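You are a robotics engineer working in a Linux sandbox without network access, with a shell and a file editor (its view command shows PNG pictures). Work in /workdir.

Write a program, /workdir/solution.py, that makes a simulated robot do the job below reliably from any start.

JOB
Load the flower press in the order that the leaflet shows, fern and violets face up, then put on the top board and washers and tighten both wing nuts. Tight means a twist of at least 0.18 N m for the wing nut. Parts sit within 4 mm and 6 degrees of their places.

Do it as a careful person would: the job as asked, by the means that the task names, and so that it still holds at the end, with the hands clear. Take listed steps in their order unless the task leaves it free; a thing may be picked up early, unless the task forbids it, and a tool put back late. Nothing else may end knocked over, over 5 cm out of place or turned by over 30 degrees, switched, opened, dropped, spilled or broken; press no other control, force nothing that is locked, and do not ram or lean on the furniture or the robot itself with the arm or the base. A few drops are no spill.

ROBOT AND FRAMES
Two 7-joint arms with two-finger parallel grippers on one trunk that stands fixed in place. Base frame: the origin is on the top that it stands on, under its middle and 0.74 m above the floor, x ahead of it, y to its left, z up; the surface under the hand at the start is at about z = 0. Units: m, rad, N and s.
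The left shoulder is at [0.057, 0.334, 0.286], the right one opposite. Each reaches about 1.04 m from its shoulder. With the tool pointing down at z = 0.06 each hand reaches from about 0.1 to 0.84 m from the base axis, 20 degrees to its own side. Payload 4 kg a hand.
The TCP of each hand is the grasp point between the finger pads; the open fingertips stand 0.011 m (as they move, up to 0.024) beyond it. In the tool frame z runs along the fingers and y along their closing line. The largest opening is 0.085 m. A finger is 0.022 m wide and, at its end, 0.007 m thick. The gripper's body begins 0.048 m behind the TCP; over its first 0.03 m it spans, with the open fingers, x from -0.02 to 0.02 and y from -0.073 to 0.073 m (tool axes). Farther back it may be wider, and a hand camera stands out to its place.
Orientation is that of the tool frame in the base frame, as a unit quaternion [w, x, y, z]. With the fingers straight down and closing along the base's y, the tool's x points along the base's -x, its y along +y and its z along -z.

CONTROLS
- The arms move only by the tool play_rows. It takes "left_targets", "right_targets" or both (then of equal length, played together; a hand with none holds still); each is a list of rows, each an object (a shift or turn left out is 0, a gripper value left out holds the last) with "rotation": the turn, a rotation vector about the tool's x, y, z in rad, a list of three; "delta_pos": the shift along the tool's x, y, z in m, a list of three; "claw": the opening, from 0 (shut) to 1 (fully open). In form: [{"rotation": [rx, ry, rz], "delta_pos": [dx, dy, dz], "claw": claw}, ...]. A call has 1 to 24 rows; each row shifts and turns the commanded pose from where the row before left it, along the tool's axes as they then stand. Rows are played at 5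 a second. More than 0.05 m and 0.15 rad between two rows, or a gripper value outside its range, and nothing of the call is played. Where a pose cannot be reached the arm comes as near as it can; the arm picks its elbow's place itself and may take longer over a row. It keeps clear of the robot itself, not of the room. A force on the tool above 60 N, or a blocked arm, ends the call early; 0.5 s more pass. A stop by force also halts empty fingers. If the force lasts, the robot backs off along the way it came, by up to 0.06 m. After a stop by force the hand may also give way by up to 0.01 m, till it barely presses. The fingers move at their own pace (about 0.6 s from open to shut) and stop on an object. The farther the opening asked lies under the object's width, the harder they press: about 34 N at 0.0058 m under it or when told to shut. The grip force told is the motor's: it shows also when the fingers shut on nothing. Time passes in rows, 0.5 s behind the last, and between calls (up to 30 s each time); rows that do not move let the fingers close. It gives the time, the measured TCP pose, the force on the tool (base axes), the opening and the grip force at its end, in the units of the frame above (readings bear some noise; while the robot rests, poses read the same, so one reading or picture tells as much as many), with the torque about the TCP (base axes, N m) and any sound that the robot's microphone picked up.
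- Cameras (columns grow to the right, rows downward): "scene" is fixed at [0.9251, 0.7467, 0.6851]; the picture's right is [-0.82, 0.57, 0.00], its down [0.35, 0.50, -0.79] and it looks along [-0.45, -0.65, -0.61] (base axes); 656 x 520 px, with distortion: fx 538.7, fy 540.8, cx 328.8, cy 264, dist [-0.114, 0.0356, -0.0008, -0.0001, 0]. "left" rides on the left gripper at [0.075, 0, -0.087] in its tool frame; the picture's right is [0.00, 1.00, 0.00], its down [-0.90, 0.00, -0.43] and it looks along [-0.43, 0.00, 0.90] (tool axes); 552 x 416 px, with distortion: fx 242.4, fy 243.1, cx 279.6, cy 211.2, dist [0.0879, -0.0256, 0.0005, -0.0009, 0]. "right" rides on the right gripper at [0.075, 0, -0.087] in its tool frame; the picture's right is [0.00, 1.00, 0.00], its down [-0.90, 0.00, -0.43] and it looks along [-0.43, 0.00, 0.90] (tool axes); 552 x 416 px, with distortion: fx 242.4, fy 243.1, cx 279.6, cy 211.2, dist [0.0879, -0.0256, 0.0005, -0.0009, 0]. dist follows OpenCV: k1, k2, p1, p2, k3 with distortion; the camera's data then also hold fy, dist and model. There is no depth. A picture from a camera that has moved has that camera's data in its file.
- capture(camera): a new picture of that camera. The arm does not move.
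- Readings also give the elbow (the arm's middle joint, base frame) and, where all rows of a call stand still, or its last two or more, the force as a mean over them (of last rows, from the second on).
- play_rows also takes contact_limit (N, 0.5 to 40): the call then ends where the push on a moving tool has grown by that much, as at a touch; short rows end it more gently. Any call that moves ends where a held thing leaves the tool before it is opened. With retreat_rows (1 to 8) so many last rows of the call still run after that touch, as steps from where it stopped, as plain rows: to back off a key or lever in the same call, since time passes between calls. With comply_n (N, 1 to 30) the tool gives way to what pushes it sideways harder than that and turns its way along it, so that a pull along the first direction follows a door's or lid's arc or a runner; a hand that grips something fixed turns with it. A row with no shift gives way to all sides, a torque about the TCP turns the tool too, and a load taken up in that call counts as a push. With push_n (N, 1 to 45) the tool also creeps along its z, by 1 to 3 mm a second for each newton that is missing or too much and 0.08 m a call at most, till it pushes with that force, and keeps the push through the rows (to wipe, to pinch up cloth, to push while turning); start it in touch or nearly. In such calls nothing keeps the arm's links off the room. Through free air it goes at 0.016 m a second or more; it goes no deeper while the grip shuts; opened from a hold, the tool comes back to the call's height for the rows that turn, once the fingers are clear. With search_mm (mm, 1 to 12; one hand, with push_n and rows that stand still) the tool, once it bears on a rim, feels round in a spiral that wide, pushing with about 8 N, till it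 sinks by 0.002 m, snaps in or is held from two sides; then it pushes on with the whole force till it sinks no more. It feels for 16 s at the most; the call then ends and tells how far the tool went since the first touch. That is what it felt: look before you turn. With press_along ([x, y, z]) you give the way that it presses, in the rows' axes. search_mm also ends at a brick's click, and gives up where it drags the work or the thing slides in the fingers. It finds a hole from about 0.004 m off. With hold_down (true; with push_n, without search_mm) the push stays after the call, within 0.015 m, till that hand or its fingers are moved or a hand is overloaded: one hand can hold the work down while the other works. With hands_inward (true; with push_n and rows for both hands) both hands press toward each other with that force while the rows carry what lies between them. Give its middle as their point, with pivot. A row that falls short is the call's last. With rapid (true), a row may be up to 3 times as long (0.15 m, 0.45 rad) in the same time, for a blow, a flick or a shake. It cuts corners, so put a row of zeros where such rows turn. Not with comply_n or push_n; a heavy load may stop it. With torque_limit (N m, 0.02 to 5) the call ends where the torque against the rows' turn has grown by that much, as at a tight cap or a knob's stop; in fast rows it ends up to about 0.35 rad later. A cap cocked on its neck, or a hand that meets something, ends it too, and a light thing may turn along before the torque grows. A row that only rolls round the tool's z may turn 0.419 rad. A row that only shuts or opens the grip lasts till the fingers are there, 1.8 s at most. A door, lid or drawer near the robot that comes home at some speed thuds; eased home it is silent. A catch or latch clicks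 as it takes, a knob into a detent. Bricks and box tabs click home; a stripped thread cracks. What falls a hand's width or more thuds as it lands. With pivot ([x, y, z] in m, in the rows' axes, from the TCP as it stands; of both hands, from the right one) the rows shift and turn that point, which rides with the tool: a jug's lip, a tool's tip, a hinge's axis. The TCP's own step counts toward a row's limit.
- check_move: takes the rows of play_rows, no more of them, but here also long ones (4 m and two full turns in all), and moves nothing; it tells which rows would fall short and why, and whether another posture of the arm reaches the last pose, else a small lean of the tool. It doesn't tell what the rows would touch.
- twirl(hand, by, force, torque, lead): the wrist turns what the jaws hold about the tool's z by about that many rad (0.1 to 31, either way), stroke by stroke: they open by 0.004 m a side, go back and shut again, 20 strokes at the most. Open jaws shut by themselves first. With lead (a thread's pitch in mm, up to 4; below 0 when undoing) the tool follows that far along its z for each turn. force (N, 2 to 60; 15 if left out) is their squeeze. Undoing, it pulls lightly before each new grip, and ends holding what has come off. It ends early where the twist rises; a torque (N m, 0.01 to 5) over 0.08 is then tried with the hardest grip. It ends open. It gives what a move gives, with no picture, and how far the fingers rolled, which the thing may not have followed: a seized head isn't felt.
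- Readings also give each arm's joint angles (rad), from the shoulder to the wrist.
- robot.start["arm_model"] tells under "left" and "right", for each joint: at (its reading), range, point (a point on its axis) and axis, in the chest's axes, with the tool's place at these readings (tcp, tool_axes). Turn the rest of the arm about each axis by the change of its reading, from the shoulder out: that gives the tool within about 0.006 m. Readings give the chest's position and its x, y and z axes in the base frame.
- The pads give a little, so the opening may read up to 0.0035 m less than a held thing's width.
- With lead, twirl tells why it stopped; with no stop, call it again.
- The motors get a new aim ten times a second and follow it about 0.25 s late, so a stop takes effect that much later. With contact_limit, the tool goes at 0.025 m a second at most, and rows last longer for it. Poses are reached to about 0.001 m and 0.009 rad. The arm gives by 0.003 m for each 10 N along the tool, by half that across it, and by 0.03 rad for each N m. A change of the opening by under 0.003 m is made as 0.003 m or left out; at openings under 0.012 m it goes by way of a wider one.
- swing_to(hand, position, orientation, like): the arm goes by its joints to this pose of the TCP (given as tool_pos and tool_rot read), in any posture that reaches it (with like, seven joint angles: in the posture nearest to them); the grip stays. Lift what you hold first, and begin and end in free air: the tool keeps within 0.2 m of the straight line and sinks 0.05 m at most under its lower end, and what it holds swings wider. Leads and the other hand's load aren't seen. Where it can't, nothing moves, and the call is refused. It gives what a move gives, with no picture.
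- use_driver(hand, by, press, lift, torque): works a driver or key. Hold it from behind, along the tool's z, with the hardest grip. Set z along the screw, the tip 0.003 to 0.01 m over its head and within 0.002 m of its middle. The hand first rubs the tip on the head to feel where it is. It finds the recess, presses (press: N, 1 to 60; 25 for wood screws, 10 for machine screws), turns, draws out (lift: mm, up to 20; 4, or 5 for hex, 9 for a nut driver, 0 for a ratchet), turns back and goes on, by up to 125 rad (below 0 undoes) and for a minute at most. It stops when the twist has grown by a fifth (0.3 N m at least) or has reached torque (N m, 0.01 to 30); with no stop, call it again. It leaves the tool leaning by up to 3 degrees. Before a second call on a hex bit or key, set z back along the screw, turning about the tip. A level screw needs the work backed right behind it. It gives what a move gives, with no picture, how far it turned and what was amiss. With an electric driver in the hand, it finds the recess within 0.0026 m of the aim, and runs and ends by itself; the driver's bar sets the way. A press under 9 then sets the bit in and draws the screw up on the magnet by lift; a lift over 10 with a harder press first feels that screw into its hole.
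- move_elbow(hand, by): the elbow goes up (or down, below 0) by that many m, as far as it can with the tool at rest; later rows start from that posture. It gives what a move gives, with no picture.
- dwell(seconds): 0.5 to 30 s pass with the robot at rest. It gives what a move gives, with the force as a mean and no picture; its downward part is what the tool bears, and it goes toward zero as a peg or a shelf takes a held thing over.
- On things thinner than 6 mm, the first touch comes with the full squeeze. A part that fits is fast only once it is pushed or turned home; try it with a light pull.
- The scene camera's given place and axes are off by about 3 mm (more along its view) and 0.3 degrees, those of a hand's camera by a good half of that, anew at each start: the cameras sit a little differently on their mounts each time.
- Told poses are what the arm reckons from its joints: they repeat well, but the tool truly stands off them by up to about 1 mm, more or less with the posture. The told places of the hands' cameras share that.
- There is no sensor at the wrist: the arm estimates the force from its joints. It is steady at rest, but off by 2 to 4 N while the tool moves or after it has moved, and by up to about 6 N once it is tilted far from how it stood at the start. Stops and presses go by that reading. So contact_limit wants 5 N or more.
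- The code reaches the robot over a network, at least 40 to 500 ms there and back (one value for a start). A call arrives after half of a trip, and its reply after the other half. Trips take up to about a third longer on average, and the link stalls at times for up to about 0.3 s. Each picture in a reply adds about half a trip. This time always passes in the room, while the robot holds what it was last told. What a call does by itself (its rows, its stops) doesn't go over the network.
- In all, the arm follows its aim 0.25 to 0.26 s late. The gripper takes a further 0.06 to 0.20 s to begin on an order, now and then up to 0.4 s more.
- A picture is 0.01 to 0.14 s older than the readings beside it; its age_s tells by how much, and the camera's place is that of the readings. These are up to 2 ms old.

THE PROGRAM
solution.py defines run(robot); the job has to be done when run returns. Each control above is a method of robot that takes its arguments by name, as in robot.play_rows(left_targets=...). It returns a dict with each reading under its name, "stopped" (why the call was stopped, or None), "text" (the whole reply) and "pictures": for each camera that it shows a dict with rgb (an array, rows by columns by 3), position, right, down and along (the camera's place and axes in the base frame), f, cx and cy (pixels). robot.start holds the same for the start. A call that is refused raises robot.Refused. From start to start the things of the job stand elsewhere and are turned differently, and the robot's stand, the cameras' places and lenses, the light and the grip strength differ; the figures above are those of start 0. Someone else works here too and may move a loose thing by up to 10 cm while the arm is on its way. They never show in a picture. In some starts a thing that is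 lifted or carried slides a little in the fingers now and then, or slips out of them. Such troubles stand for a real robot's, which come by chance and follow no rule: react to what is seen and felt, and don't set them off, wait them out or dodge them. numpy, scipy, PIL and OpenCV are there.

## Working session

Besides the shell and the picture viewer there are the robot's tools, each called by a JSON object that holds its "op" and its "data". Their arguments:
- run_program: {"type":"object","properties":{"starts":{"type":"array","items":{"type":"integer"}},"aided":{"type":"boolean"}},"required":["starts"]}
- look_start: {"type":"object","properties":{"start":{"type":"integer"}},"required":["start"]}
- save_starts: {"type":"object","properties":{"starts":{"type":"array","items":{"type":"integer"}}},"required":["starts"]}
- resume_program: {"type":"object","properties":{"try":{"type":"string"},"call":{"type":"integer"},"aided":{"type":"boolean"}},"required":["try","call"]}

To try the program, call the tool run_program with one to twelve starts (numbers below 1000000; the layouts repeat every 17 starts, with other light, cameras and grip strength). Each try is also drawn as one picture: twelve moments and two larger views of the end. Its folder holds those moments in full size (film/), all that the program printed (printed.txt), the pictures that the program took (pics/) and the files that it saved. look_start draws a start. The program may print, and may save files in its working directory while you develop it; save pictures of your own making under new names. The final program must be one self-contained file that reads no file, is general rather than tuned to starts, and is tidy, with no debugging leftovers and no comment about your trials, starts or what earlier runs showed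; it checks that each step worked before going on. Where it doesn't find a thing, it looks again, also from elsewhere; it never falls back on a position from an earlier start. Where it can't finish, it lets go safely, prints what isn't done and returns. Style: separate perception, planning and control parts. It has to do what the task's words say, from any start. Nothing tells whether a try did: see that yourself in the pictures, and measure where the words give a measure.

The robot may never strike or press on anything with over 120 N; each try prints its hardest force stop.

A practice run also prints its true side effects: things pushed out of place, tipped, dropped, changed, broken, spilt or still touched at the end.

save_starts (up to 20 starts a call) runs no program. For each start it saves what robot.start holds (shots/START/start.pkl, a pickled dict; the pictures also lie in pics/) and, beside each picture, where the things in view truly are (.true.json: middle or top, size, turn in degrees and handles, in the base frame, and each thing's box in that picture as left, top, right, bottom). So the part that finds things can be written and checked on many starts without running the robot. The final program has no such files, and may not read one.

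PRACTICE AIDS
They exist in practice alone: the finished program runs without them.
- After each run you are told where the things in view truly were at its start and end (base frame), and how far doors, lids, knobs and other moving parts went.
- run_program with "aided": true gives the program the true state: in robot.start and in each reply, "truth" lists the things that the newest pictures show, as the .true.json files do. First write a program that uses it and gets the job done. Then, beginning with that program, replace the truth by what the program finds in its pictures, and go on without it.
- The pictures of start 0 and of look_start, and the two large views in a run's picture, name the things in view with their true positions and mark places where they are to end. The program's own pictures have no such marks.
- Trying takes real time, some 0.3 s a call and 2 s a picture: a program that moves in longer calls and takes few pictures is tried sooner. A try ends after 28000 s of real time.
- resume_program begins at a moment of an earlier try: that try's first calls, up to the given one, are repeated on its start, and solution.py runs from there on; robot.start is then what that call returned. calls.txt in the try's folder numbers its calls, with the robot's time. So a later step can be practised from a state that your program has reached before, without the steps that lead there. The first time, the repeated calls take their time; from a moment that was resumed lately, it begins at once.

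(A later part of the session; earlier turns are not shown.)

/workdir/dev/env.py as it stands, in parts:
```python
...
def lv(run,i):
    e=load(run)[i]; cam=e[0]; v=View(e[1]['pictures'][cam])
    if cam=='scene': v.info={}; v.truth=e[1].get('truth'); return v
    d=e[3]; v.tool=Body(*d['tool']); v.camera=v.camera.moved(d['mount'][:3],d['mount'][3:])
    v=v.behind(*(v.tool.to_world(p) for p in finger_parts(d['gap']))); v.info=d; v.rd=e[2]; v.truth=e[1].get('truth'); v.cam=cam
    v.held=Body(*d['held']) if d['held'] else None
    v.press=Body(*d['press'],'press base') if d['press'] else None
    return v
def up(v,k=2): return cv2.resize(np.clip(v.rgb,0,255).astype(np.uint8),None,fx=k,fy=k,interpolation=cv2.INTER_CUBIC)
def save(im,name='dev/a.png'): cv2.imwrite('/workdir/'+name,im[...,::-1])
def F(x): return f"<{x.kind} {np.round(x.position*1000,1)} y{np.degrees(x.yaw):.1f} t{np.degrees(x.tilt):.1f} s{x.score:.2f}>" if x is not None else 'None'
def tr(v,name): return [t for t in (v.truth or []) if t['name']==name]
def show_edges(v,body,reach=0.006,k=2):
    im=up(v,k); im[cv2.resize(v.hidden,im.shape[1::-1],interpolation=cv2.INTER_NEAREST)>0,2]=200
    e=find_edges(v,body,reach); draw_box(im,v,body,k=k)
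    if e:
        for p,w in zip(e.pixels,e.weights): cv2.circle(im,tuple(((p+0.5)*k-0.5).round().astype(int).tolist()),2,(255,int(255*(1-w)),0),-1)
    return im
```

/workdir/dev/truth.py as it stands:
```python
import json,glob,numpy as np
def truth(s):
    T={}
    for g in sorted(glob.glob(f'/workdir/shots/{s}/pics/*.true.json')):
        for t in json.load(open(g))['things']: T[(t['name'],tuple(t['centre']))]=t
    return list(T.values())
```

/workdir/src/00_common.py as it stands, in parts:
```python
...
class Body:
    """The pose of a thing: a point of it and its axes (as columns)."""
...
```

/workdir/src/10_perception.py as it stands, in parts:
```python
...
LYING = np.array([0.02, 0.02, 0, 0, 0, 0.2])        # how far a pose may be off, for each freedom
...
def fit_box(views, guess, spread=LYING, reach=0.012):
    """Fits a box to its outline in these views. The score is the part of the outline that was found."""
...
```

View /workdir/dev/a.png

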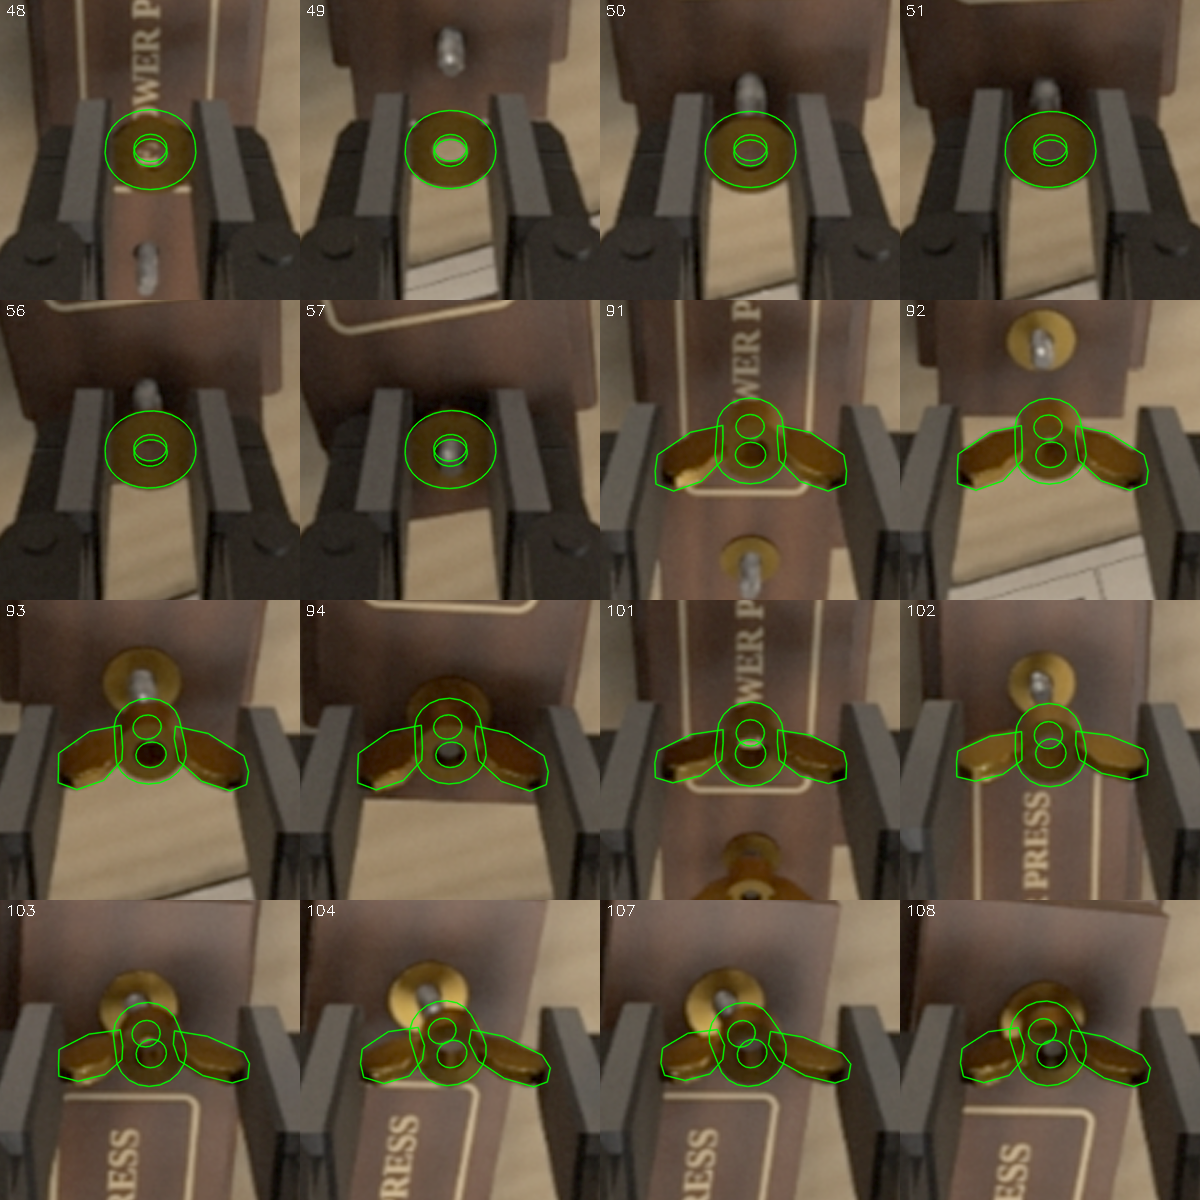

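```bash
cd /workdir && grep -v "settle\|play_rows" runs/014_start0/trace.txt | cut -c1-190 | sed -n '28,100p'; echo; awk '/put_on_stud False washer \{/{f=1} f' runs/014_start3/trace.txt | grep -v "settle\|play_rows" | cut -c1-200 | head -20; echo;  awk '/put_on_stud .* washer \{.*None/{f=1} f' runs/014_start8/trace.txt | grep -v "settle\|play_rows" | cut -c1-200 | head -60
```

```text
  97.5 lower left [450.   80.   44.4][-90.    0.1   0.1] -> -0.0001 err [-0.5  0.  -0.1][-0.2 -0.3 -0.1] F[-0.3, -0.9, 0.6]
 101.0 measure_press V12 -> True <press base [449.9  80.3  20. ] y90.0 t0.0 s0.99>
 101.0 note_stacked V12 fern blotter -> True 
 101.0 load_layer False fern blotter -> None ======
 104.2 begin  -> Opt(left [596.9 355.7 115.5][-82.7   0.   -0. ] c0) 
 104.2 measure_layer left <cover blotter [596.9 355.7  16. ] y97.3 t0.0 s1.00> -> <cover blotter [600.4 356.3  16.7] y97.2 t0.0 s1.00> 
 110.2 lower left [600.4 356.3  31.2][-82.8   0.   -0. ] -> 0.0001 err [-0.6 -0.4  0.1][ 0.1 -0.2  0.2] F[-2.2, 0.4, -0.9]
 112.8 close_on left Grasp([600.4 356.3  31.2][-82.8   0.   -0. ] feel=False c0) -> None gap 0.05 F 34.0 J [ 0.1  0.9  0.2  1.5 -0.2  0.8 -1.5]
 114.6 lift  -> None <cover blotter [ 0.1  0.  14.9] y0.1 t179.7 s1.00>
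 118.2 begin  -> Opt(left [374.8  80.4 150. ][180.   0.   0.] c0) 
 118.2 watch_held left -> (V14,0.0007) <cover blotter [ 0.2  0.1 15.4] y0.1 t179.5 s1.00> p0.3
 118.2 measure_press V14 -> True <press base [450.   80.1  20. ] y89.9 t0.0 s1.00>
 121.5 !! load_layer False cover blotter Trouble the cover blotter slipped out of the left hand
 122.8 begin  -> Opt(left [450.   80.1 115. ][269.9   0.    0. ] c0) 
 122.8 measure_press V15 -> True <press base [450.1  80.4  20. ] y90.0 t0.0 s0.72>
 122.8 measure_press V15 -> True <press base [450.1  80.4  20. ] y90.0 t0.0 s0.72>
 122.8 note_stacked V15 cover blotter -> False 
 125.1 begin  -> Opt(left [ 413.  -157.2  115.5][-87.7   0.   -0. ] c0) 
 125.1 measure_layer left <cover blotter [ 413.  -157.2   16. ] y92.3 t0.0 s1.00> -> <cover blotter [ 419.9 -152.    16.8] y92.2 t0.0 s1.00> 
 129.6 lower left [ 419.9 -152.    31.3][-87.8   0.   -0. ] -> 0.0006 err [-0.3 -0.4  0.6][ 0.1  0.2 -0. ] F[-0.2, -0.3, 0.5]
 132.2 close_on left Grasp([ 419.9 -152.    31.3][-87.8   0.   -0. ] feel=False c0) -> None gap 0.05 F 34.0 J [ 1.   1.   0.2  1.2 -0.2  1.  -2.4]
 133.2 lift  -> None <cover blotter [ 0.5  0.  15.4] y0.1 t180.0 s1.00>
 136.3 begin  -> Opt(left [375.   80.5 150. ][180.   0.   0.] c0) 
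 136.3 watch_held left -> (V17,0.0007) <cover blotter [ 0.6  0.1 15.7] y0.1 t180.0 s0.96> p0.3
 136.3 measure_press V17 -> True <press base [449.9  79.9  20. ] y90.0 t0.0 s0.88>
 140.4 watch_held left -> (V18,0.0006) <cover blotter [ 0.6  0.  15.4] y0.0 t179.0 s0.97> p0.1
 144.8 lower left [450.   79.3  46.1][-90.    0.1   0.1] -> 0.0011 err [-0.2 -0.1  1.1][ 0.1 -0.1  0. ] F[-1.7, -1.0, 3.3]
 147.5 measure_press V19 -> True <press base [449.9  80.3  20. ] y90.0 t0.0 s0.66>
 147.5 note_stacked V19 cover blotter -> True 
 147.5 load_layer True cover blotter -> None ======
 150.7 begin  -> Opt(left [514.  344.4 115.5][-82.6   0.   -0. ] c0) 
 150.7 measure_layer left <vent card [514.  344.4  17. ] y97.4 t0.0 s0.98> -> <vent card [519.3 345.6  17.2] y97.2 t0.0 s1.00> 
 155.1 lower left [519.3 345.6  30.7][-82.8   0.   -0. ] -> 0.0001 err [0.  0.5 0.1][ 0.1  0.2 -0. ] F[-0.9, 1.7, 0.1]
 157.6 close_on left Grasp([519.3 345.6  30.7][-82.8   0.   -0. ] feel=False c0) -> None gap 0.05 F 33.7 J [ 0.1  0.7  0.2  1.8 -0.2  0.6 -1.5]
 158.5 lift  -> None <vent card [-0.2  0.  14. ] y0.1 t179.8 s1.00>
 161.8 begin  -> Opt(left [374.8  80.3 150. ][180.   0.   0.] c0) 
 161.8 watch_held left -> (V21,0.0009) <vent card [-0.4  0.2 13.2] y0.0 t179.6 s0.91> p-0.2
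 161.8 measure_press V21 -> True <press base [450.   79.9  20. ] y89.9 t0.0 s0.88>
 165.9 watch_held left -> (V22,0.0009) <vent card [-0.3  0.1 13.2] y-0.1 t179.5 s1.00> p0.4
 170.8 lower left [450.   80.2  48.3][-90.1   0.4   0.2] -> 0.0005 err [-0.2  1.   0.5][0.  0.  0.2] F[-0.4, -0.7, 3.3]
 174.5 measure_press V23 -> True <press base [450.   80.3  20. ] y90.0 t0.0 s0.73>
 174.5 note_stacked V23 vent card -> True 
 174.5 load_layer False vent card -> None ======
 177.5 begin  -> Opt(left [ 495.5 -153.4  115.5][-87.8   0.   -0. ] c0) 
 177.5 measure_layer left <violet blotter [ 495.5 -153.4   16. ] y92.2 t0.0 s1.00> -> <violet blotter [ 501.7 -148.5   16.4] y92.2 t0.0 s1.00> 
 182.0 lower left [ 501.7 -148.5   30.9][-87.8   0.   -0. ] -> -0.0003 err [-0.1  0.  -0.3][-0.1 -0.2  0.1] F[-0.7, -0.4, -0.1]
 184.6 close_on left Grasp([ 501.7 -148.5   30.9][-87.8   0.   -0. ] feel=False c0) -> None gap 0.05 F 33.8 J [ 0.9  1.1  0.2  1.  -0.2  1.1 -2.3]
 185.6 lift  -> None <violet blotter [ 0.   0.  14.5] y0.2 t179.8 s1.00>
 188.7 begin  -> Opt(left [374.9  80.3 150. ][180.   0.   0.] c0) 
 188.7 watch_held left -> (V25,0.0022) <violet blotter [ 0.4  0.1 16.4] y0.1 t179.5 s1.00> p0.0
 188.7 measure_press V25 -> True <press base [450.   79.7  20. ] y90.0 t0.0 s0.88>
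 192.8 watch_held left -> (V26,0.0004) <violet blotter [ 0.4 -0.1 16.5] y0.2 t179.6 s0.94> p-0.1
 196.9 lower left [450.2  79.3  51.6][-89.9  -0.1   0.3] -> 0.0004 err [-0.4  0.2  0.4][ 0.   0.2 -0.1] F[-1.0, 0.0, 2.9]
 200.1 measure_press V27 -> True <press base [449.8  80.3  20. ] y89.9 t0.0 s0.72>
 200.1 note_stacked V27 violet blotter -> True 
 200.1 load_layer False violet blotter -> None ======
 204.0 !! begin  NoWay no arm can get there
 204.0 !! load_layer False cover blotter NoWay no arm can get there
 208.8 begin  -> Opt(left [449.8  80.3 115. ][269.9   0.    0. ] c0) 
 208.8 measure_press V29 -> True <press base [449.8  80.   20. ] y90.0 t0.0 s0.73>
 208.8 measure_press V29 -> True <press base [449.8  80.   20. ] y90.0 t0.0 s0.73>
 208.8 note_stacked V29 cover blotter -> False 
 213.3 !! begin  NoWay no arm can get there
 213.3 !! load_layer True cover blotter NoWay no arm can get there
 218.2 begin  -> Opt(left [449.8  80.  115. ][270.   0.   0.] c0) 
 218.2 measure_press V31 -> True <press base [449.9  80.4  20. ] y89.9 t0.0 s0.73>
 218.2 measure_press V31 -> True <press base [449.9  80.4  20. ] y89.9 t0.0 s0.73>
 218.2 note_stacked V31 cover blotter -> False 
 222.7 !! begin  NoWay no arm can get there
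 222.7 !! load_layer True cover blotter NoWay no arm can get there
Traceback (most recent call last):
  File "solution.py", line 2067, in run
    try: (G.get('main') or _run)(Spy(robot))

 383.4 put_on_stud False washer {0} -> None ======
 391.4 begin  -> Opt(right [ 466.2 -451.8   97. ][225.   0.   0.] c0) 
 393.1 measure_brass right <wing nut [ 515.7 -402.3    3.5] y0.0 t0.0 s1.00> [ 515.7 -402.3   92. ][225.   0.   0.] -> <wing nut [ 506.2 -400.8   12.6] y76.4 t92.5 s0.88> 
 393.1 !! begin  NoWay no arm can get there
 393.1 !! put_on_stud False wing nut set() NoWay no arm can get there
 398.7 begin  -> Opt(right [450.2 -20.  115. ][270.   0.   0.] c0) 
 398.7 measure_press V64 -> True <press base [451.8 -18.8  20. ] y89.8 t0.0 s1.00>
 398.7 seen_on_stud V64 wing nut 0 -> None 
 398.7 seen_on_stud V64 wing nut 1 -> None 
 403.4 begin  -> Opt(right [ 453.9 -367.6   97.2][150.   0.   0.] c0) 
 405.8 measure_brass right <wing nut [ 506.2 -400.8   12.6] y76.4 t92.5 s0.88> [ 514.5 -402.6   92.2][150.   0.   0.] -> <wing nut [ 506.1 -400.6   12.6] y76.5 t93.1 s0.91> 
 405.8 !! begin  NoWay no arm can get there
 405.8 !! put_on_stud True wing nut set() NoWay no arm can get there
 412.4 begin  -> Opt(right [451.8 -18.8 115. ][269.8   0.    0. ] c0) 
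 412.4 measure_press V67 -> True <press base [451.8 -19.   20. ] y89.8 t0.0 s1.00>
 412.4 seen_on_stud V67 wing nut 0 -> None 
 412.4 seen_on_stud V67 wing nut 1 -> None 
 417.2 begin  -> Opt(right [ 453.7 -367.4   97.1][150.   0.   0.] c0) 
 418.8 measure_brass right <wing nut [ 506.1 -400.6   12.6] y76.5 t93.1 s0.91> [ 514.4 -402.4   92.1][150.   0.   0.] -> <wing nut [ 506.1 -400.5   12.7] y76.2 t94.5 s0.90> 
 418.8 !! begin  NoWay no arm can get there

 419.4 put_on_stud True washer {1} -> None ======
 422.4 begin  -> Opt(left [ 265.8 -277.1   92. ][45.  0.  0.] c0) 
 423.7 measure_brass left <wing nut [ 224.8 -327.1    7.6] y-92.0 t94.1 s0.91> [ 216.3 -326.6   87. ][45.  0.  0.] -> <wing nut [ 224.7 -327.2    8.1] y-92.4 t94.0 s0.92> 
 423.7 !! begin  NoWay no arm can get there
 423.7 !! put_on_stud False wing nut set() NoWay no arm can get there
 428.7 begin  -> Opt(left [426.8 -17.7 115. ][109.9   0.    0. ] c0) 
 428.7 measure_press V90 -> True <press base [426.5 -17.7  20. ] y109.8 t0.0 s1.00>
 428.7 seen_on_stud V90 wing nut 0 -> None 
 428.7 seen_on_stud V90 wing nut 1 -> None 
 432.0 begin  -> Opt(left [670.6 247.1  88.1][180.   20.1   0. ] c14) 
 433.6 measure_brass left <wing nut [760.4 247.1   3.5] y0.0 t0.0 s1.00> [738.1 247.1  88.1][180.   20.1   0. ] -> <wing nut [759.3 246.8   6.5] y-49.5 t0.0 s0.78> 
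 436.9 begin  -> Opt(left [695.8 192.6  98.7][-139.5   10.    -0. ] c26) 
 438.3 measure_brass left <wing nut [759.3 246.8   6.5] y-49.5 t0.0 s0.78> [748.9 237.9  98.7][-139.5   10.    -0. ] -> <wing nut [759.4 247.1   7.1] y131.0 t0.0 s0.79> 
 444.5 lower left [757.6 245.5  35.3][-139.   10.   -0.] -> 0.0001 err [-0.2 -0.3  0.1][ 0.  -0.2 -0.2] F[-0.5, -0.7, -0.5]
 447.2 close_on left Grasp([757.6 245.5  35.3][-139.   10.   -0.] feel=False c26) -> None gap 0.0359 F 24.5 J [ 0.4  1.2  0.7  0.9 -0.6  1.1 -0.6]
 448.4 lift  -> None <wing nut [-2.6  0.  28.3] y-90.0 t169.9 s0.79>
 451.9 begin  -> Opt(left [426.5 -17.7 115. ][109.8   0.    0. ] c0) 
 451.9 watch_held left -> (V95,0.0015) <wing nut [-2.9  0.6 28.3] y-88.7 t166.2 s0.84> p13.7
 451.9 measure_press V95 -> True <press base [426.4 -18.1  20. ] y109.9 t0.0 s1.00>
 453.5 watch_held left -> (V96,0.0004) <wing nut [-2.6  0.7 28.4] y-88.9 t167.2 s0.70> p12.7
 453.5 pinpoint_stud V96 1 True -> <washer [401.8  51.3  48.2] y109.9 t0.0 s0.23> <press base [426.4 -18.1  20. ] y109.9 t0.0 s1.00>
 454.6 watch_held left -> (V97,0.0015) <wing nut [-1.5  0.6 28.8] y-90.7 t173.0 s0.76> p6.9
 457.7 lower left [401.2  51.5  83.8][109.2   6.9   1.2] -> 0.0018 err [0.7 0.2 1.8][-0.1  0.3 -0.1] F[-0.9, 0.3, -0.2]
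 457.7 watch_held left -> (V98,0.0021) <wing nut [-0.   1.4 29.1] y-93.3 t175.6 s0.67> p-0.7
 460.8 seen_on_stud V99 wing nut 1 -> None 
 460.8 !! put_on_stud True wing nut set() Trouble the wing nut is not on its stud
 462.2 begin  -> Opt(left [426.4 -18.1 115. ][109.9   0.    0. ] c0) 
 462.2 measure_press V100 -> False <press base [426.4 -18.1  20. ] y109.9 t0.0 s1.00>
 467.6 search_press  -> None 
 472.8 begin  -> Opt(right [445. -10. 115.][110.   0.   0.] c0) 
 472.8 measure_press V102 -> False <press base [425.9 -19.1  20. ] y109.7 t0.0 s0.68>
 475.0 begin  -> Opt(right [425.9 -19.1 115. ][109.7   0.    0. ] c0) 
 475.0 measure_press V103 -> False <press base [425.9 -19.1  20. ] y109.7 t0.0 s0.68>
 479.4 search_press  -> None 
 483.9 begin  -> Opt(right [445. -10. 115.][110.   0.   0.] c0) 
 483.9 measure_press V105 -> False <press base [445. -10.  20.] y110.0 t0.0 s0.00>
 488.9 search_press  -> None 
 488.9 !! put_on_stud True wing nut set() Trouble the press is not to be seen from close by
Traceback (most recent call last):
  File "solution.py", line 2067, in run
    try: (G.get('main') or _run)(Spy(robot))
         ~~~~~~~~~~~~~~~~~~~~~~~^^^^^^^^^^^^
  File "solution.py", line 1997, in run
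    Job(robot).do()
    ~~~~~~~~~~~~~^^
  File "solution.py", line 1989, in do
    self.persist(self.put_on_stud, kind, filled)
    ~~~~~~~~~~~~^^^^^^^^^^^^^^^^^^^^^^^^^^^^^^^^
  File "solution.py", line 1980, in persist
    raise Trouble("it did not work")
<run_path>.Trouble: it did not work
```

```bash
cd /workdir && cat src/10_perception.py
```

```text
# ======================================================================================
# Perception: pictures and colours
# ======================================================================================

# A tone is log(red / green), log(green / blue) and the mean log brightness.
MATERIALS = [("table", 0.15, 0.26, 4.98), ("rack", 0.01, 0.02, 4.62), ("wood", 0.27, 0.16, 4.38),
             ("vent card", 0.26, 0.43, 4.90), ("cover blotter", 0.03, 0.05, 5.40),
             ("fern blotter", -0.19, 0.34, 5.06), ("fern blotter", -0.33, 0.42, 4.35),
             ("violet blotter", 0.29, -0.05, 5.28), ("violet blotter", 0.30, -0.50, 4.55),
             ("brass", 0.27, 0.85, 4.40), ("dark", 0.06, 0.10, 3.20)]
MATERIAL_TONES = np.array([row[1:] for row in MATERIALS], np.float32)
TONE_SPREAD = np.array([0.05, 0.06, 0.24], np.float32)
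WORK_AREA = np.array([[-0.10, -0.70], [0.95, 0.70]])


def tone_of(colours):
    logs = np.log(colours + 4)
    return np.stack([logs[..., 0] - logs[..., 1], logs[..., 1] - logs[..., 2], logs.mean(axis=-1)], axis=-1)


def material_costs(tones):
    return (((tones[..., None, :] - MATERIAL_TONES) / TONE_SPREAD) ** 2).sum(axis=-1)


def material_of(kind):
    return "wood" if kind in ("top board", "press base", "closed press") else kind


def pixel_values(image, pixels):
    flat = pixels.reshape(-1, 2).astype(np.float32)
    padded = np.resize(flat, (-(-len(flat) // 1024), 1024, 2))
    values = cv2.remap(image, padded, None, cv2.INTER_LINEAR, borderMode=cv2.BORDER_REPLICATE)
    return values.reshape(-1, *image.shape[2:])[:len(flat)].reshape(*pixels.shape[:-1], *image.shape[2:])


class View:
    """A picture with the place of its camera and, for a hand's camera, of the tool."""

    def __init__(self, picture):
        self.rgb = picture["rgb"].astype(np.float32)
        self.camera = Body(np.array(picture["position"], float),
                           np.column_stack([picture[axis] for axis in ("right", "down", "along")]))
        self.focal = np.array([picture["f"], picture.get("fy", picture["f"])])
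        self.centre = np.array([picture["cx"], picture["cy"]])
        self.distortion = np.array(picture.get("dist", np.zeros(5)), float)
        self.hidden = np.zeros(self.rgb.shape[:2], np.uint8)
        self.tool = None

    @property
    def eye(self):
        return self.camera.position

    def project(self, points, camera=None):
        local = (camera or self.camera).to_local(points)
        flat = np.clip(local[..., :2] / np.maximum(local[..., 2:], 1e-3), -1.35, 1.35)
        x, y = flat[..., 0], flat[..., 1]
        k1, k2, p1, p2, k3 = self.distortion
        r2 = x * x + y * y
        scale = 1 + r2 * (k1 + r2 * (k2 + r2 * k3)) + 2 * (p1 * y + p2 * x)
        return np.stack([x * scale + p2 * r2, y * scale + p1 * r2], axis=-1) * self.focal + self.centre

    def ray(self, pixel):
        flat = cv2.undistortPoints(((pixel - self.centre) / self.focal).reshape(1, 1, 2), np.eye(3), self.distortion)
        return self.camera.axes @ unit(np.append(flat[0, 0], 1.0))

    def inside(self, pixels, margin=1):
        return ((pixels >= margin) & (pixels <= np.array(self.rgb.shape[1::-1]) - 1 - margin)).all(axis=-1)

    def sees(self, points, margin=1):
        """Whether the points are in the picture and not behind what is known to hide them."""
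        pixels = self.project(points)
        seen = self.inside(pixels, margin) & (self.camera.to_local(points)[..., 2] > 0.02)
        return seen & (pixel_values(self.hidden, pixels) == 0)

    def pixel_size(self, point):
        return self.camera.to_local(point)[2] / self.focal[0]

    def behind(self, *things):
        """This view, with what lies behind these convex things (given by their corners) left out."""
        view = copy.copy(self)
        mask = np.zeros_like(self.hidden)
        for corners in things:
            cv2.fillConvexPoly(mask, cv2.convexHull(self.project(corners).round().astype(np.int32)), 255)
        view.hidden = self.hidden | cv2.dilate(mask, np.ones((5, 5)))
        return view

    @cached_property
    def cast(self):
        """How the tones in this picture differ from the usual ones, judged by what stands on the table."""
        ground = ground_grid(0.012, 0.0).reshape(-1, 3)
        ground = ground[self.sees(ground) & (np.linalg.norm(ground - [0.45, 0, 0], axis=1) < 0.55)]
        cast = np.zeros(3, np.float32)
        tones = tone_of(pixel_values(self.rgb, self.project(ground))) if len(ground) else np.zeros((0, 3))
        for _ in range(6):
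            nearest = material_costs(tones - cast).argmin(axis=1)
            plain = nearest < 2
            if plain.sum() > 20:
                cast = np.median(tones[plain] - MATERIAL_TONES[nearest[plain]], axis=0).astype(np.float32)
        return cast

    @cached_property
    def tones(self):
        return tone_of(cv2.GaussianBlur(self.rgb, (0, 0), 0.7)) - self.cast

    @cached_property
    def shares(self):
        costs = material_costs(self.tones)
        odds = np.exp(-0.5 * (costs - costs.min(axis=-1, keepdims=True)))
        return odds / odds.sum(axis=-1, keepdims=True)

    def share(self, *materials):
        """For each pixel, how surely it shows one of these materials."""
        return self.shares[..., [row[0] in materials for row in MATERIALS]].sum(axis=-1)

    def share_at(self, points, *materials):
        points = points[self.sees(points)]
        return pixel_values(self.share(*materials), self.project(points)).mean() if len(points) else 0.0


def finger_parts(gap):
    """The corners of the fingers' pads and links, in tool axes."""
    tip, inner = fingertip_depth(gap), gap / 2
    pad = [(x, inner + y, tip + z) for x in (-0.011, 0.011)
           for y, z in ((0, 0), (0.007, 0), (0, -0.038), (0.014, -0.034))]
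    link = [(x, y, z) for x in (-0.019, 0.019)
            for y, z in ((inner + 0.002, tip - 0.040), (inner + 0.016, tip - 0.034), (0.012, -0.070),
                         (inner + 0.034, tip - 0.055), (0.070, -0.070))]
    palm = [(x, y, z) for x, z in ((0.019, -0.048), (-0.019, -0.048), (0.037, -0.078)) for y in (0, 0.035)]
    return [np.array(part) * [1, side, 1] for part in (pad, link, palm) for side in (1, -1)]


def ground_grid(step, height):
    x, y = np.meshgrid(*(np.arange(low, high, step) for low, high in WORK_AREA.T))
    return np.stack([x, y, np.full_like(x, height)], axis=-1)


# ======================================================================================
# Perception: the leaflet
# ======================================================================================

PANEL_PITCH = np.array([0.0803, -0.0873])
FIRST_PANEL = np.array([-0.1605, 0.2265])
PANEL_SLOPE = -0.3                  # of the layers that the panels show
PRINTED_TONES = {"vent card": (0.27, 0.55, -0.50), "cover blotter": (0.0, 0.04, -0.12),
                 "fern blotter": (-0.25, 0.28, -0.45), "violet blotter": (0.28, -0.08, -0.42),
                 "top board": (0.25, 0.08, -1.05)}          # against the paper


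def panel_middle(index):
    return FIRST_PANEL + PANEL_PITCH * [index % 5, index // 5]


def leaflet_pattern(step):
    """Points on the leaflet with the brightness that its print has there."""
    def at(u, v):
        return int(1000 * u + 500 * LEAFLET_WIDTH), int(1000 * v)

    sheet = np.ones(at(LEAFLET_WIDTH / 2, LEAFLET_LENGTH)[::-1], np.float32)
    cv2.rectangle(sheet, at(-0.195, 0.274), at(0.016, 0.295), 0.6, -1)
    cv2.rectangle(sheet, at(0.047, 0.018), at(0.195, 0.074), 0.25, -1)
    cv2.line(sheet, at(-0.080, 0.060), at(0.0, 0.036), 0.25, 40)
    for index in range(11):
        u, v = panel_middle(index)
        cv2.line(sheet, at(u - 0.022, v - 0.005), at(u + 0.022, v - 0.019), 0.6, 25)
    u, v = (grid.ravel() for grid in np.meshgrid(np.arange(step / 2, LEAFLET_WIDTH, step),
                                                 np.arange(step / 2, LEAFLET_LENGTH, step)))
    brightness = pixel_values(cv2.GaussianBlur(sheet, (0, 0), 450 * step), 1000 * np.column_stack([u, v]))
    return np.column_stack([u - LEAFLET_WIDTH / 2, v, 0 * u]), unit(brightness - brightness.mean())


def leaflet_at(x, y, yaw):
    return Body(np.array([x, y, 0.0]), turn_z(yaw) @ turn([np.pi / 2 - LEAFLET_LEAN, 0, 0]), "leaflet")


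def find_leaflet(view):
    """The leaflet's pose, with the likeness of the picture to its print as the score."""
    def likeness(feet, yaw, pattern, grey):
        pixels = view.project(feet[:, None] + leaflet_at(0, 0, yaw).to_world(pattern[0]))
        values = pixel_values(grey, pixels)
        paper = np.minimum(1, np.median(values, axis=1) / 100)
        return unit(values - values.mean(axis=1, keepdims=True)) @ pattern[1] * view.inside(pixels).mean(axis=1) * paper

    grey = view.rgb.mean(axis=2) / np.exp(view.cast[2])
    feet = ground_grid(0.02, 0.0).reshape(-1, 3)
    feet = feet[view.inside(view.project(feet + 0.1 * UP)) & (np.linalg.norm(feet - [0.4, 0, 0], axis=1) < 0.5)]
    blurred, coarse, guesses = cv2.GaussianBlur(grey, (0, 0), 0.010 * view.focal[0]), leaflet_pattern(0.028), []
    for yaw in np.radians(np.arange(0, 360, 10)):
        facing = feet[unit(view.eye - feet) @ leaflet_at(0, 0, yaw).axes[:, 2] > 0.25]
        if len(facing):
            scores = likeness(facing, yaw, coarse, blurred)
            guesses += [(scores[i], *facing[i, :2], yaw) for i in np.argsort(-scores)[:3]]
    sharp, fine, best = cv2.GaussianBlur(grey, (0, 0), 1.5), leaflet_pattern(0.008), Body.level(0, 0, 0, 0)
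    for _, *guess in sorted(guesses, reverse=True)[:12]:
        guess, score = climb(lambda p: likeness(np.array([[p[0], p[1], 0]]), p[2], fine, sharp)[0],
                             np.array(guess), np.array([0.012, 0.012, 0.08]), 120)
        if score > best.score:
            best = leaflet_at(*guess)
            best.score = score
    return best


def read_leaflet(view, leaflet, kinds):
    """Orders these layers as the panels show them. Also tells how badly the worst panel matches."""
    def tone_along(middle, reach, shift):
        along = np.linspace(-reach, reach, 21)
        spots = np.vstack([middle + np.column_stack([along, PANEL_SLOPE * along + shift + across])
                           for across in (-0.0015, 0.0, 0.0015)])
        return tone_of(pixel_values(view.rgb, view.project(leaflet.to_world(np.c_[spots, 0 * spots[:, 0]]))).mean(0))

    def costs_at(shift):
        tones = np.array([tone_along(panel_middle(index), 0.022, shift) - tone_along(panel_middle(index), 0.010, 0.020)
                          for index in range(1, len(kinds) + 1)])
        return np.linalg.norm((tones[:, None] - [PRINTED_TONES[kind] for kind in kinds]) / [0.1, 0.13, 0.25], axis=-1)

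    readings = []
    for costs in map(costs_at, np.linspace(-0.004, 0.004, 9)):
        panels, chosen = linear_sum_assignment(costs)
        readings.append((costs[panels, chosen].sum(), [kinds[i] for i in chosen], costs[panels, chosen].max()))
    return min(readings)[1:]


def climb(score, start, steps, tries):
    """Maximises score from start by the simplex method. Returns the place and its score."""
    result = minimize(lambda x: -score(start + x * steps), np.zeros(len(start)), method="Nelder-Mead",
                      options={"initial_simplex": np.eye(len(start) + 1, len(start), -1), "maxfev": tries,
                               "xatol": 0.02, "fatol": np.inf})
    return start + result.x * steps, -result.fun


# ======================================================================================
# Perception: the boxes, which are the press base, the layers and the racks
# ======================================================================================

BOX_SIZE = {**LAYER_SIZE, "press base": BASE_SIZE, "closed press": BASE_SIZE, "rack": RACK_SIZE}
LYING = np.array([0.02, 0.02, 0, 0, 0, 0.2])        # how far a pose may be off, for each freedom
HELD = np.array([0.006, 0.0005, 0.003, 0.01, 0.08, 0.01])
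ANYHOW = np.array([0.02, 0.02, 0.01, 0.15, 0.15, 0.2])
BLOOM = 0.27                        # bright areas look this many pixels too wide
MOUNT_SPREAD = np.array([0.0012, 0.0012, 0.004, 0.002, 0.002, 0.002])


def in_plain_sight(view, leaflet, points):
    """Whether the view shows these points, with neither the fingers nor the leaflet in front of them."""
    if leaflet is None:
        return view.sees(points)
    near, far = leaflet.to_local(view.eye), leaflet.to_local(points)
    crossing = near + (far - near) * (near[2] / np.where(far[..., 2:] == near[2], 1e-9, near[2] - far[..., 2:]))
    on_sheet = np.abs(crossing[..., :2] - [0, LEAFLET_LENGTH / 2]) < np.array([LEAFLET_WIDTH, LEAFLET_LENGTH]) / 2 + 0.006
    return view.sees(points) & ~(on_sheet.all(axis=-1) & (near[2] * far[..., 2] < 0))


def find_boxes(view, leaflet, kind, top, count, under=()):
    """The likeliest places for a level box of this kind, with its top at that height, under these materials."""
    step, size = 0.005, np.array(BOX_SIZE[kind])
    ground = ground_grid(step, top)
    materials = (material_of(kind), *under)
    evidence = np.where(in_plain_sight(view, leaflet, ground),
                        pixel_values(view.share(*materials), view.project(ground)), 0.3)
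    half = int(np.hypot(*size[:2]) / 2 / step) + 6
    offsets = np.stack(np.meshgrid(*[np.arange(-half, half + 1) * step] * 2), axis=-1)
    yaws, scores = np.radians(np.arange(0, 180, 5)), []
    for yaw in yaws:
        excess = (np.abs(offsets @ turn_z(yaw)[:2, :2]) - size[:2] / 2).max(axis=-1)
        within, around = (excess < 0) & (excess > -0.035), (excess > 0.003) & (excess < 0.022)
        scores.append(cv2.filter2D(evidence, -1, within / within.sum() - around / around.sum(),
                                   borderType=cv2.BORDER_CONSTANT))
    best, best_yaw, found = np.max(scores, axis=0), yaws[np.argmax(scores, axis=0)], []
    while len(found) < count and best.max() > 0.25:
        peak = np.unravel_index(best.argmax(), best.shape)
        found.append(Body.level(*ground[peak][:2], top, best_yaw[peak], kind, best[peak]))
        best[(np.abs(found[-1].to_local(ground)[..., :2]) < size[:2] * 0.7).all(axis=-1)] = 0
    return found


def corners_of(body):
    """The corners of a box, whose own point is the middle of its top, or of a brass part."""
    if body.kind in BRASS_CORNERS:
        return body.to_world(BRASS_CORNERS[body.kind])
    return body.to_world(np.array(list(itertools.product((-0.5, 0.5), (-0.5, 0.5), (-1, 0)))) * BOX_SIZE[body.kind])


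def box_outline(kind, eye):
    """Points on the outline that a box shows to the eye, with the outward direction at each.

    The top board's sides merge with its shadow, so only its top face counts. The closed press has
    the sides of its base and the ends of its top board.
    """
    size, points, outward = BOX_SIZE[kind], [], []
    bevel = 0.001 if size is BASE_SIZE else 0.0
    for axis, sign in itertools.product((0, 1), (1, -1)):
        side = np.zeros((24 if axis else 12, 3))
        side[:, axis] = sign * size[axis] / 2
        side[:, 1 - axis] = np.linspace(-1, 1, len(side)) * (size[1 - axis] / 2 - 0.005)
        side[:, 2] = bevel - size[2] if sign * eye[axis] > size[axis] / 2 and kind != "top board" else -bevel
        if kind == "closed press" and axis == 0:
            side[:, 1:] = side[:, 1:] * [0.6, 0] + [0, FULL_STACK]
        points.append(side)
        outward.append(np.tile(sign * np.eye(3)[axis], (len(side), 1)))
    return np.vstack(points), np.vstack(outward)


@dataclass
class Edges:
    """Where points of a box's outline were found in a view."""
    view: View
    points: np.ndarray
    on_end: np.ndarray
    pixels: np.ndarray
    normals: np.ndarray
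    weights: np.ndarray

    def misses(self, body, camera=None):
        return ((self.view.project(body.to_world(self.points), camera) - self.pixels) * self.normals).sum(axis=1)


def find_edges(view, body, reach):
    """Searches across the expected outline, within reach, for the edge of the box's own colour."""
    points, outward = box_outline(body.kind, body.to_local(view.eye))
    seen = view.sees(body.to_world(points), 3)
    points, outward = points[seen], outward[seen]
    if len(points) < 8:
        return None
    pixels = view.project(body.to_world(points))
    along = unit(view.project(body.to_world(points + 0.001 * np.cross(UP, outward))) - pixels)
    normals = along[:, ::-1] * [1, -1]
    normals *= np.sign(((view.project(body.to_world(points + 0.001 * outward)) - pixels) * normals).sum(axis=1))[:, None]

    span = max(2.0, reach / view.pixel_size(body.position))
    offsets = np.arange(-span - 4, span + 4, 0.5)
    lines = pixels[:, None] + offsets[:, None] * normals[:, None]
    colours = np.mean([pixel_values(view.rgb, lines + aside * along[:, None]) for aside in (-1.5, -0.5, 0.5, 1.5)], 0)
    inner = body.to_world(np.maximum(points, [-1, -1, 0]) - 0.005 * outward)
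    inner = inner[view.sees(inner)] if view.sees(inner).sum() > 4 else inner
    own = np.median(tone_of(pixel_values(view.rgb, view.project(inner))), axis=0)
    difference = tone_of(colours) - own
    alike = np.exp(-0.5 * ((difference / [0.09, 0.11, 0.45]) ** 2).sum(axis=-1))
    if BOX_SIZE[body.kind] is BASE_SIZE:
        alike[difference[..., 2] < -0.15] = 1.0     # its shaded sides
    slope = np.linalg.norm(ndimage.gaussian_filter1d(colours, 1.2, axis=1, order=1), axis=-1)
    merit = (slope * np.roll(alike, 5, axis=1) * (1 - 0.7 * np.roll(alike, -5, axis=1))
             * (slope >= ndimage.maximum_filter1d(slope, 3, axis=1)) * np.exp(-0.5 * (offsets / span) ** 2))
    rows, best = np.arange(len(points)), merit[:, 5:-5].argmax(axis=1) + 5
    before, peak, after = (slope[rows, best + shift] for shift in (-1, 0, 1))
    found = offsets[best] + np.clip(0.25 * (after - before) / np.maximum(2 * peak - before - after, 1e-6), -0.5, 0.5)
    found += BLOOM * np.sign((colours[rows, best + 4] - colours[rows, best - 4]).sum(axis=1))
    return Edges(view, points, outward[:, 0] != 0, pixels + found[:, None] * normals, normals,
                 np.minimum(1.0, merit[rows, best] / 1.2))


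def best_change(misses, spread, tolerance):
    """The change of the freedoms that best cancels misses(change), heeding their spread and not strays."""
    free = spread > 0

    def change(scaled):
        return np.eye(len(spread))[free].T @ scaled * spread

    def residuals(scaled):
        errors, weights = misses(change(scaled))
        return np.concatenate([weights * np.sign(errors) * np.sqrt(np.log1p((errors / tolerance) ** 2)), scaled])

    return change(least_squares(residuals, np.zeros(free.sum()), method="lm", diff_step=None, xtol=1e-4).x)


def fit_box(views, guess, spread=LYING, reach=0.012):
    """Fits a box to its outline in these views. The score is the part of the outline that was found."""
    body, edges = guess, []
    for stage in (1.0, 0.6, 0.3, 0.1):
        edges = [found for found in (find_edges(view, body, reach * stage) for view in views) if found]
        if not edges:
            return Body(guess.position, guess.axes, guess.kind, 0.0)
        weights = np.concatenate([found.weights for found in edges])
        change = best_change(lambda c: (np.concatenate([found.misses(guess.moved(c[:3], c[3:])) for found in edges]),
                                        weights), spread, 0.4 + 2.5 * stage)
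        body = guess.moved(change[:3], change[3:])
    hits = np.concatenate([(np.abs(found.misses(body)) < 1.2) * found.weights for found in edges])
    on_end = np.concatenate([found.on_end for found in edges])
    body.score = min(hits[part].sum() / max(part.sum(), least) for part, least in ((on_end, 8), (~on_end, 14)))
    return body


def lies_at(view, expected):
    """Whether the view shows this box within a few millimetres of where it is expected."""
    box = fit_box([view], expected, np.array([0.004, 0.004, 0.003, 0.015, 0.06, 0.04]), 0.006)
    error = np.abs(corners_of(box) - corners_of(expected)).max(axis=0)
    return bool(box.score > 0.5 and has_its_colour(view, box) and (error < [0.004, 0.004, 0.005]).all())


def has_its_colour(view, body):
    size = BOX_SIZE[body.kind]
    rim = [(u * size[0], side * (size[1] / 2 - 0.005), 0) for u in np.linspace(-0.46, 0.46, 15) for side in (1, -1)]
    materials = (body.kind, "rack") if body.kind == "cover blotter" else (material_of(body.kind),)
    return view.share_at(body.to_world(rim), *materials) > 0.5


def recognise_box(views, leaflet, guess, spread=LYING, under=()):
    """The box that was last known to be at guess, also if it has been moved a little; else None."""
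    def attempts():
        yield guess
        nearby = find_boxes(views[0], leaflet, guess.kind, guess.position[2], 3, under)
        yield from (box for box in nearby if np.linalg.norm(box.position - guess.position) < 0.14)

    for attempt in attempts():
        box = fit_box(views, attempt, spread)
        if box.score > 0.55 and has_its_colour(views[0], box):
            return box
    return None


def fit_mount(views, press):
    """How a hand's camera sits off its told place, from views of the press base from several sides."""
    mount = np.zeros(6)
    body = press
    told = [view.camera for view in views]
    for reach in (0.004, 0.002, 0.001):
        edges = [find_edges(view, body, reach) for view in views]
        weights = np.concatenate([found.weights for found in edges])

        def misses(change):
            moved = press.moved(change[:3], change[3:6])
            return np.concatenate([found.misses(moved, camera.moved(change[6:9], change[9:]))
                                   for found, camera in zip(edges, told)]), weights

        change = best_change(misses, np.concatenate([LYING + [0, 0, 0.0005, 0, 0, 0], MOUNT_SPREAD]), 0.4 + 300 * reach)
        body, mount = press.moved(change[:3], change[3:6]), change[6:]
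        for view, camera in zip(views, told):
            view.camera = camera.moved(mount[:3], mount[3:])
    return mount
```

```bash
cd /workdir && python3 -c "
exec(open('/workdir/dev/env.py').read())
a=lv('014_start0',15); print(tr(a,'cover blotter'))
ims=[up(a,1)]
for r,i in (('014_start5',110),('014_start8',100),('014_start8',102)):
    v=lv(r,i); b=Body(v.press.position,v.press.axes,'closed press'); ims.append(cv2.resize(show_edges(v,b),None,fx=1,fy=1)[100:932,300:852]); print(F(fit_box([v],b,LYING+[0,0,0.0005,0,0,0],0.006)))
ims[0]=up(a,2)[100:932,300:852]
h=min(i.shape[0] for i in ims)
save(np.hstack([i[:h] for i in ims]))
"
```

```text
[{'name': 'cover blotter', 'centre': [0.42, -0.152, 0.015], 'size': [0.172, 0.05, 0.002], 'yaw': 92.0, 'tilt': 0, 'foot_top_z': [0.014, 0.016]}, {'name': 'cover blotter', 'centre': [0.437, 0.082, 0.026], 'size': [0.172, 0.05, 0.002], 'yaw': 78.0, 'tilt': 0, 'foot_top_z': [0.025, 0.027]}]
<closed press [418.2  -7.5  19.8] y111.9 t0.0 s0.54>
<closed press [426.7 -18.2  20. ] y109.8 t0.0 s0.59>
<closed press [439.5 -14.   20.8] y110.8 t0.0 s0.42>
```

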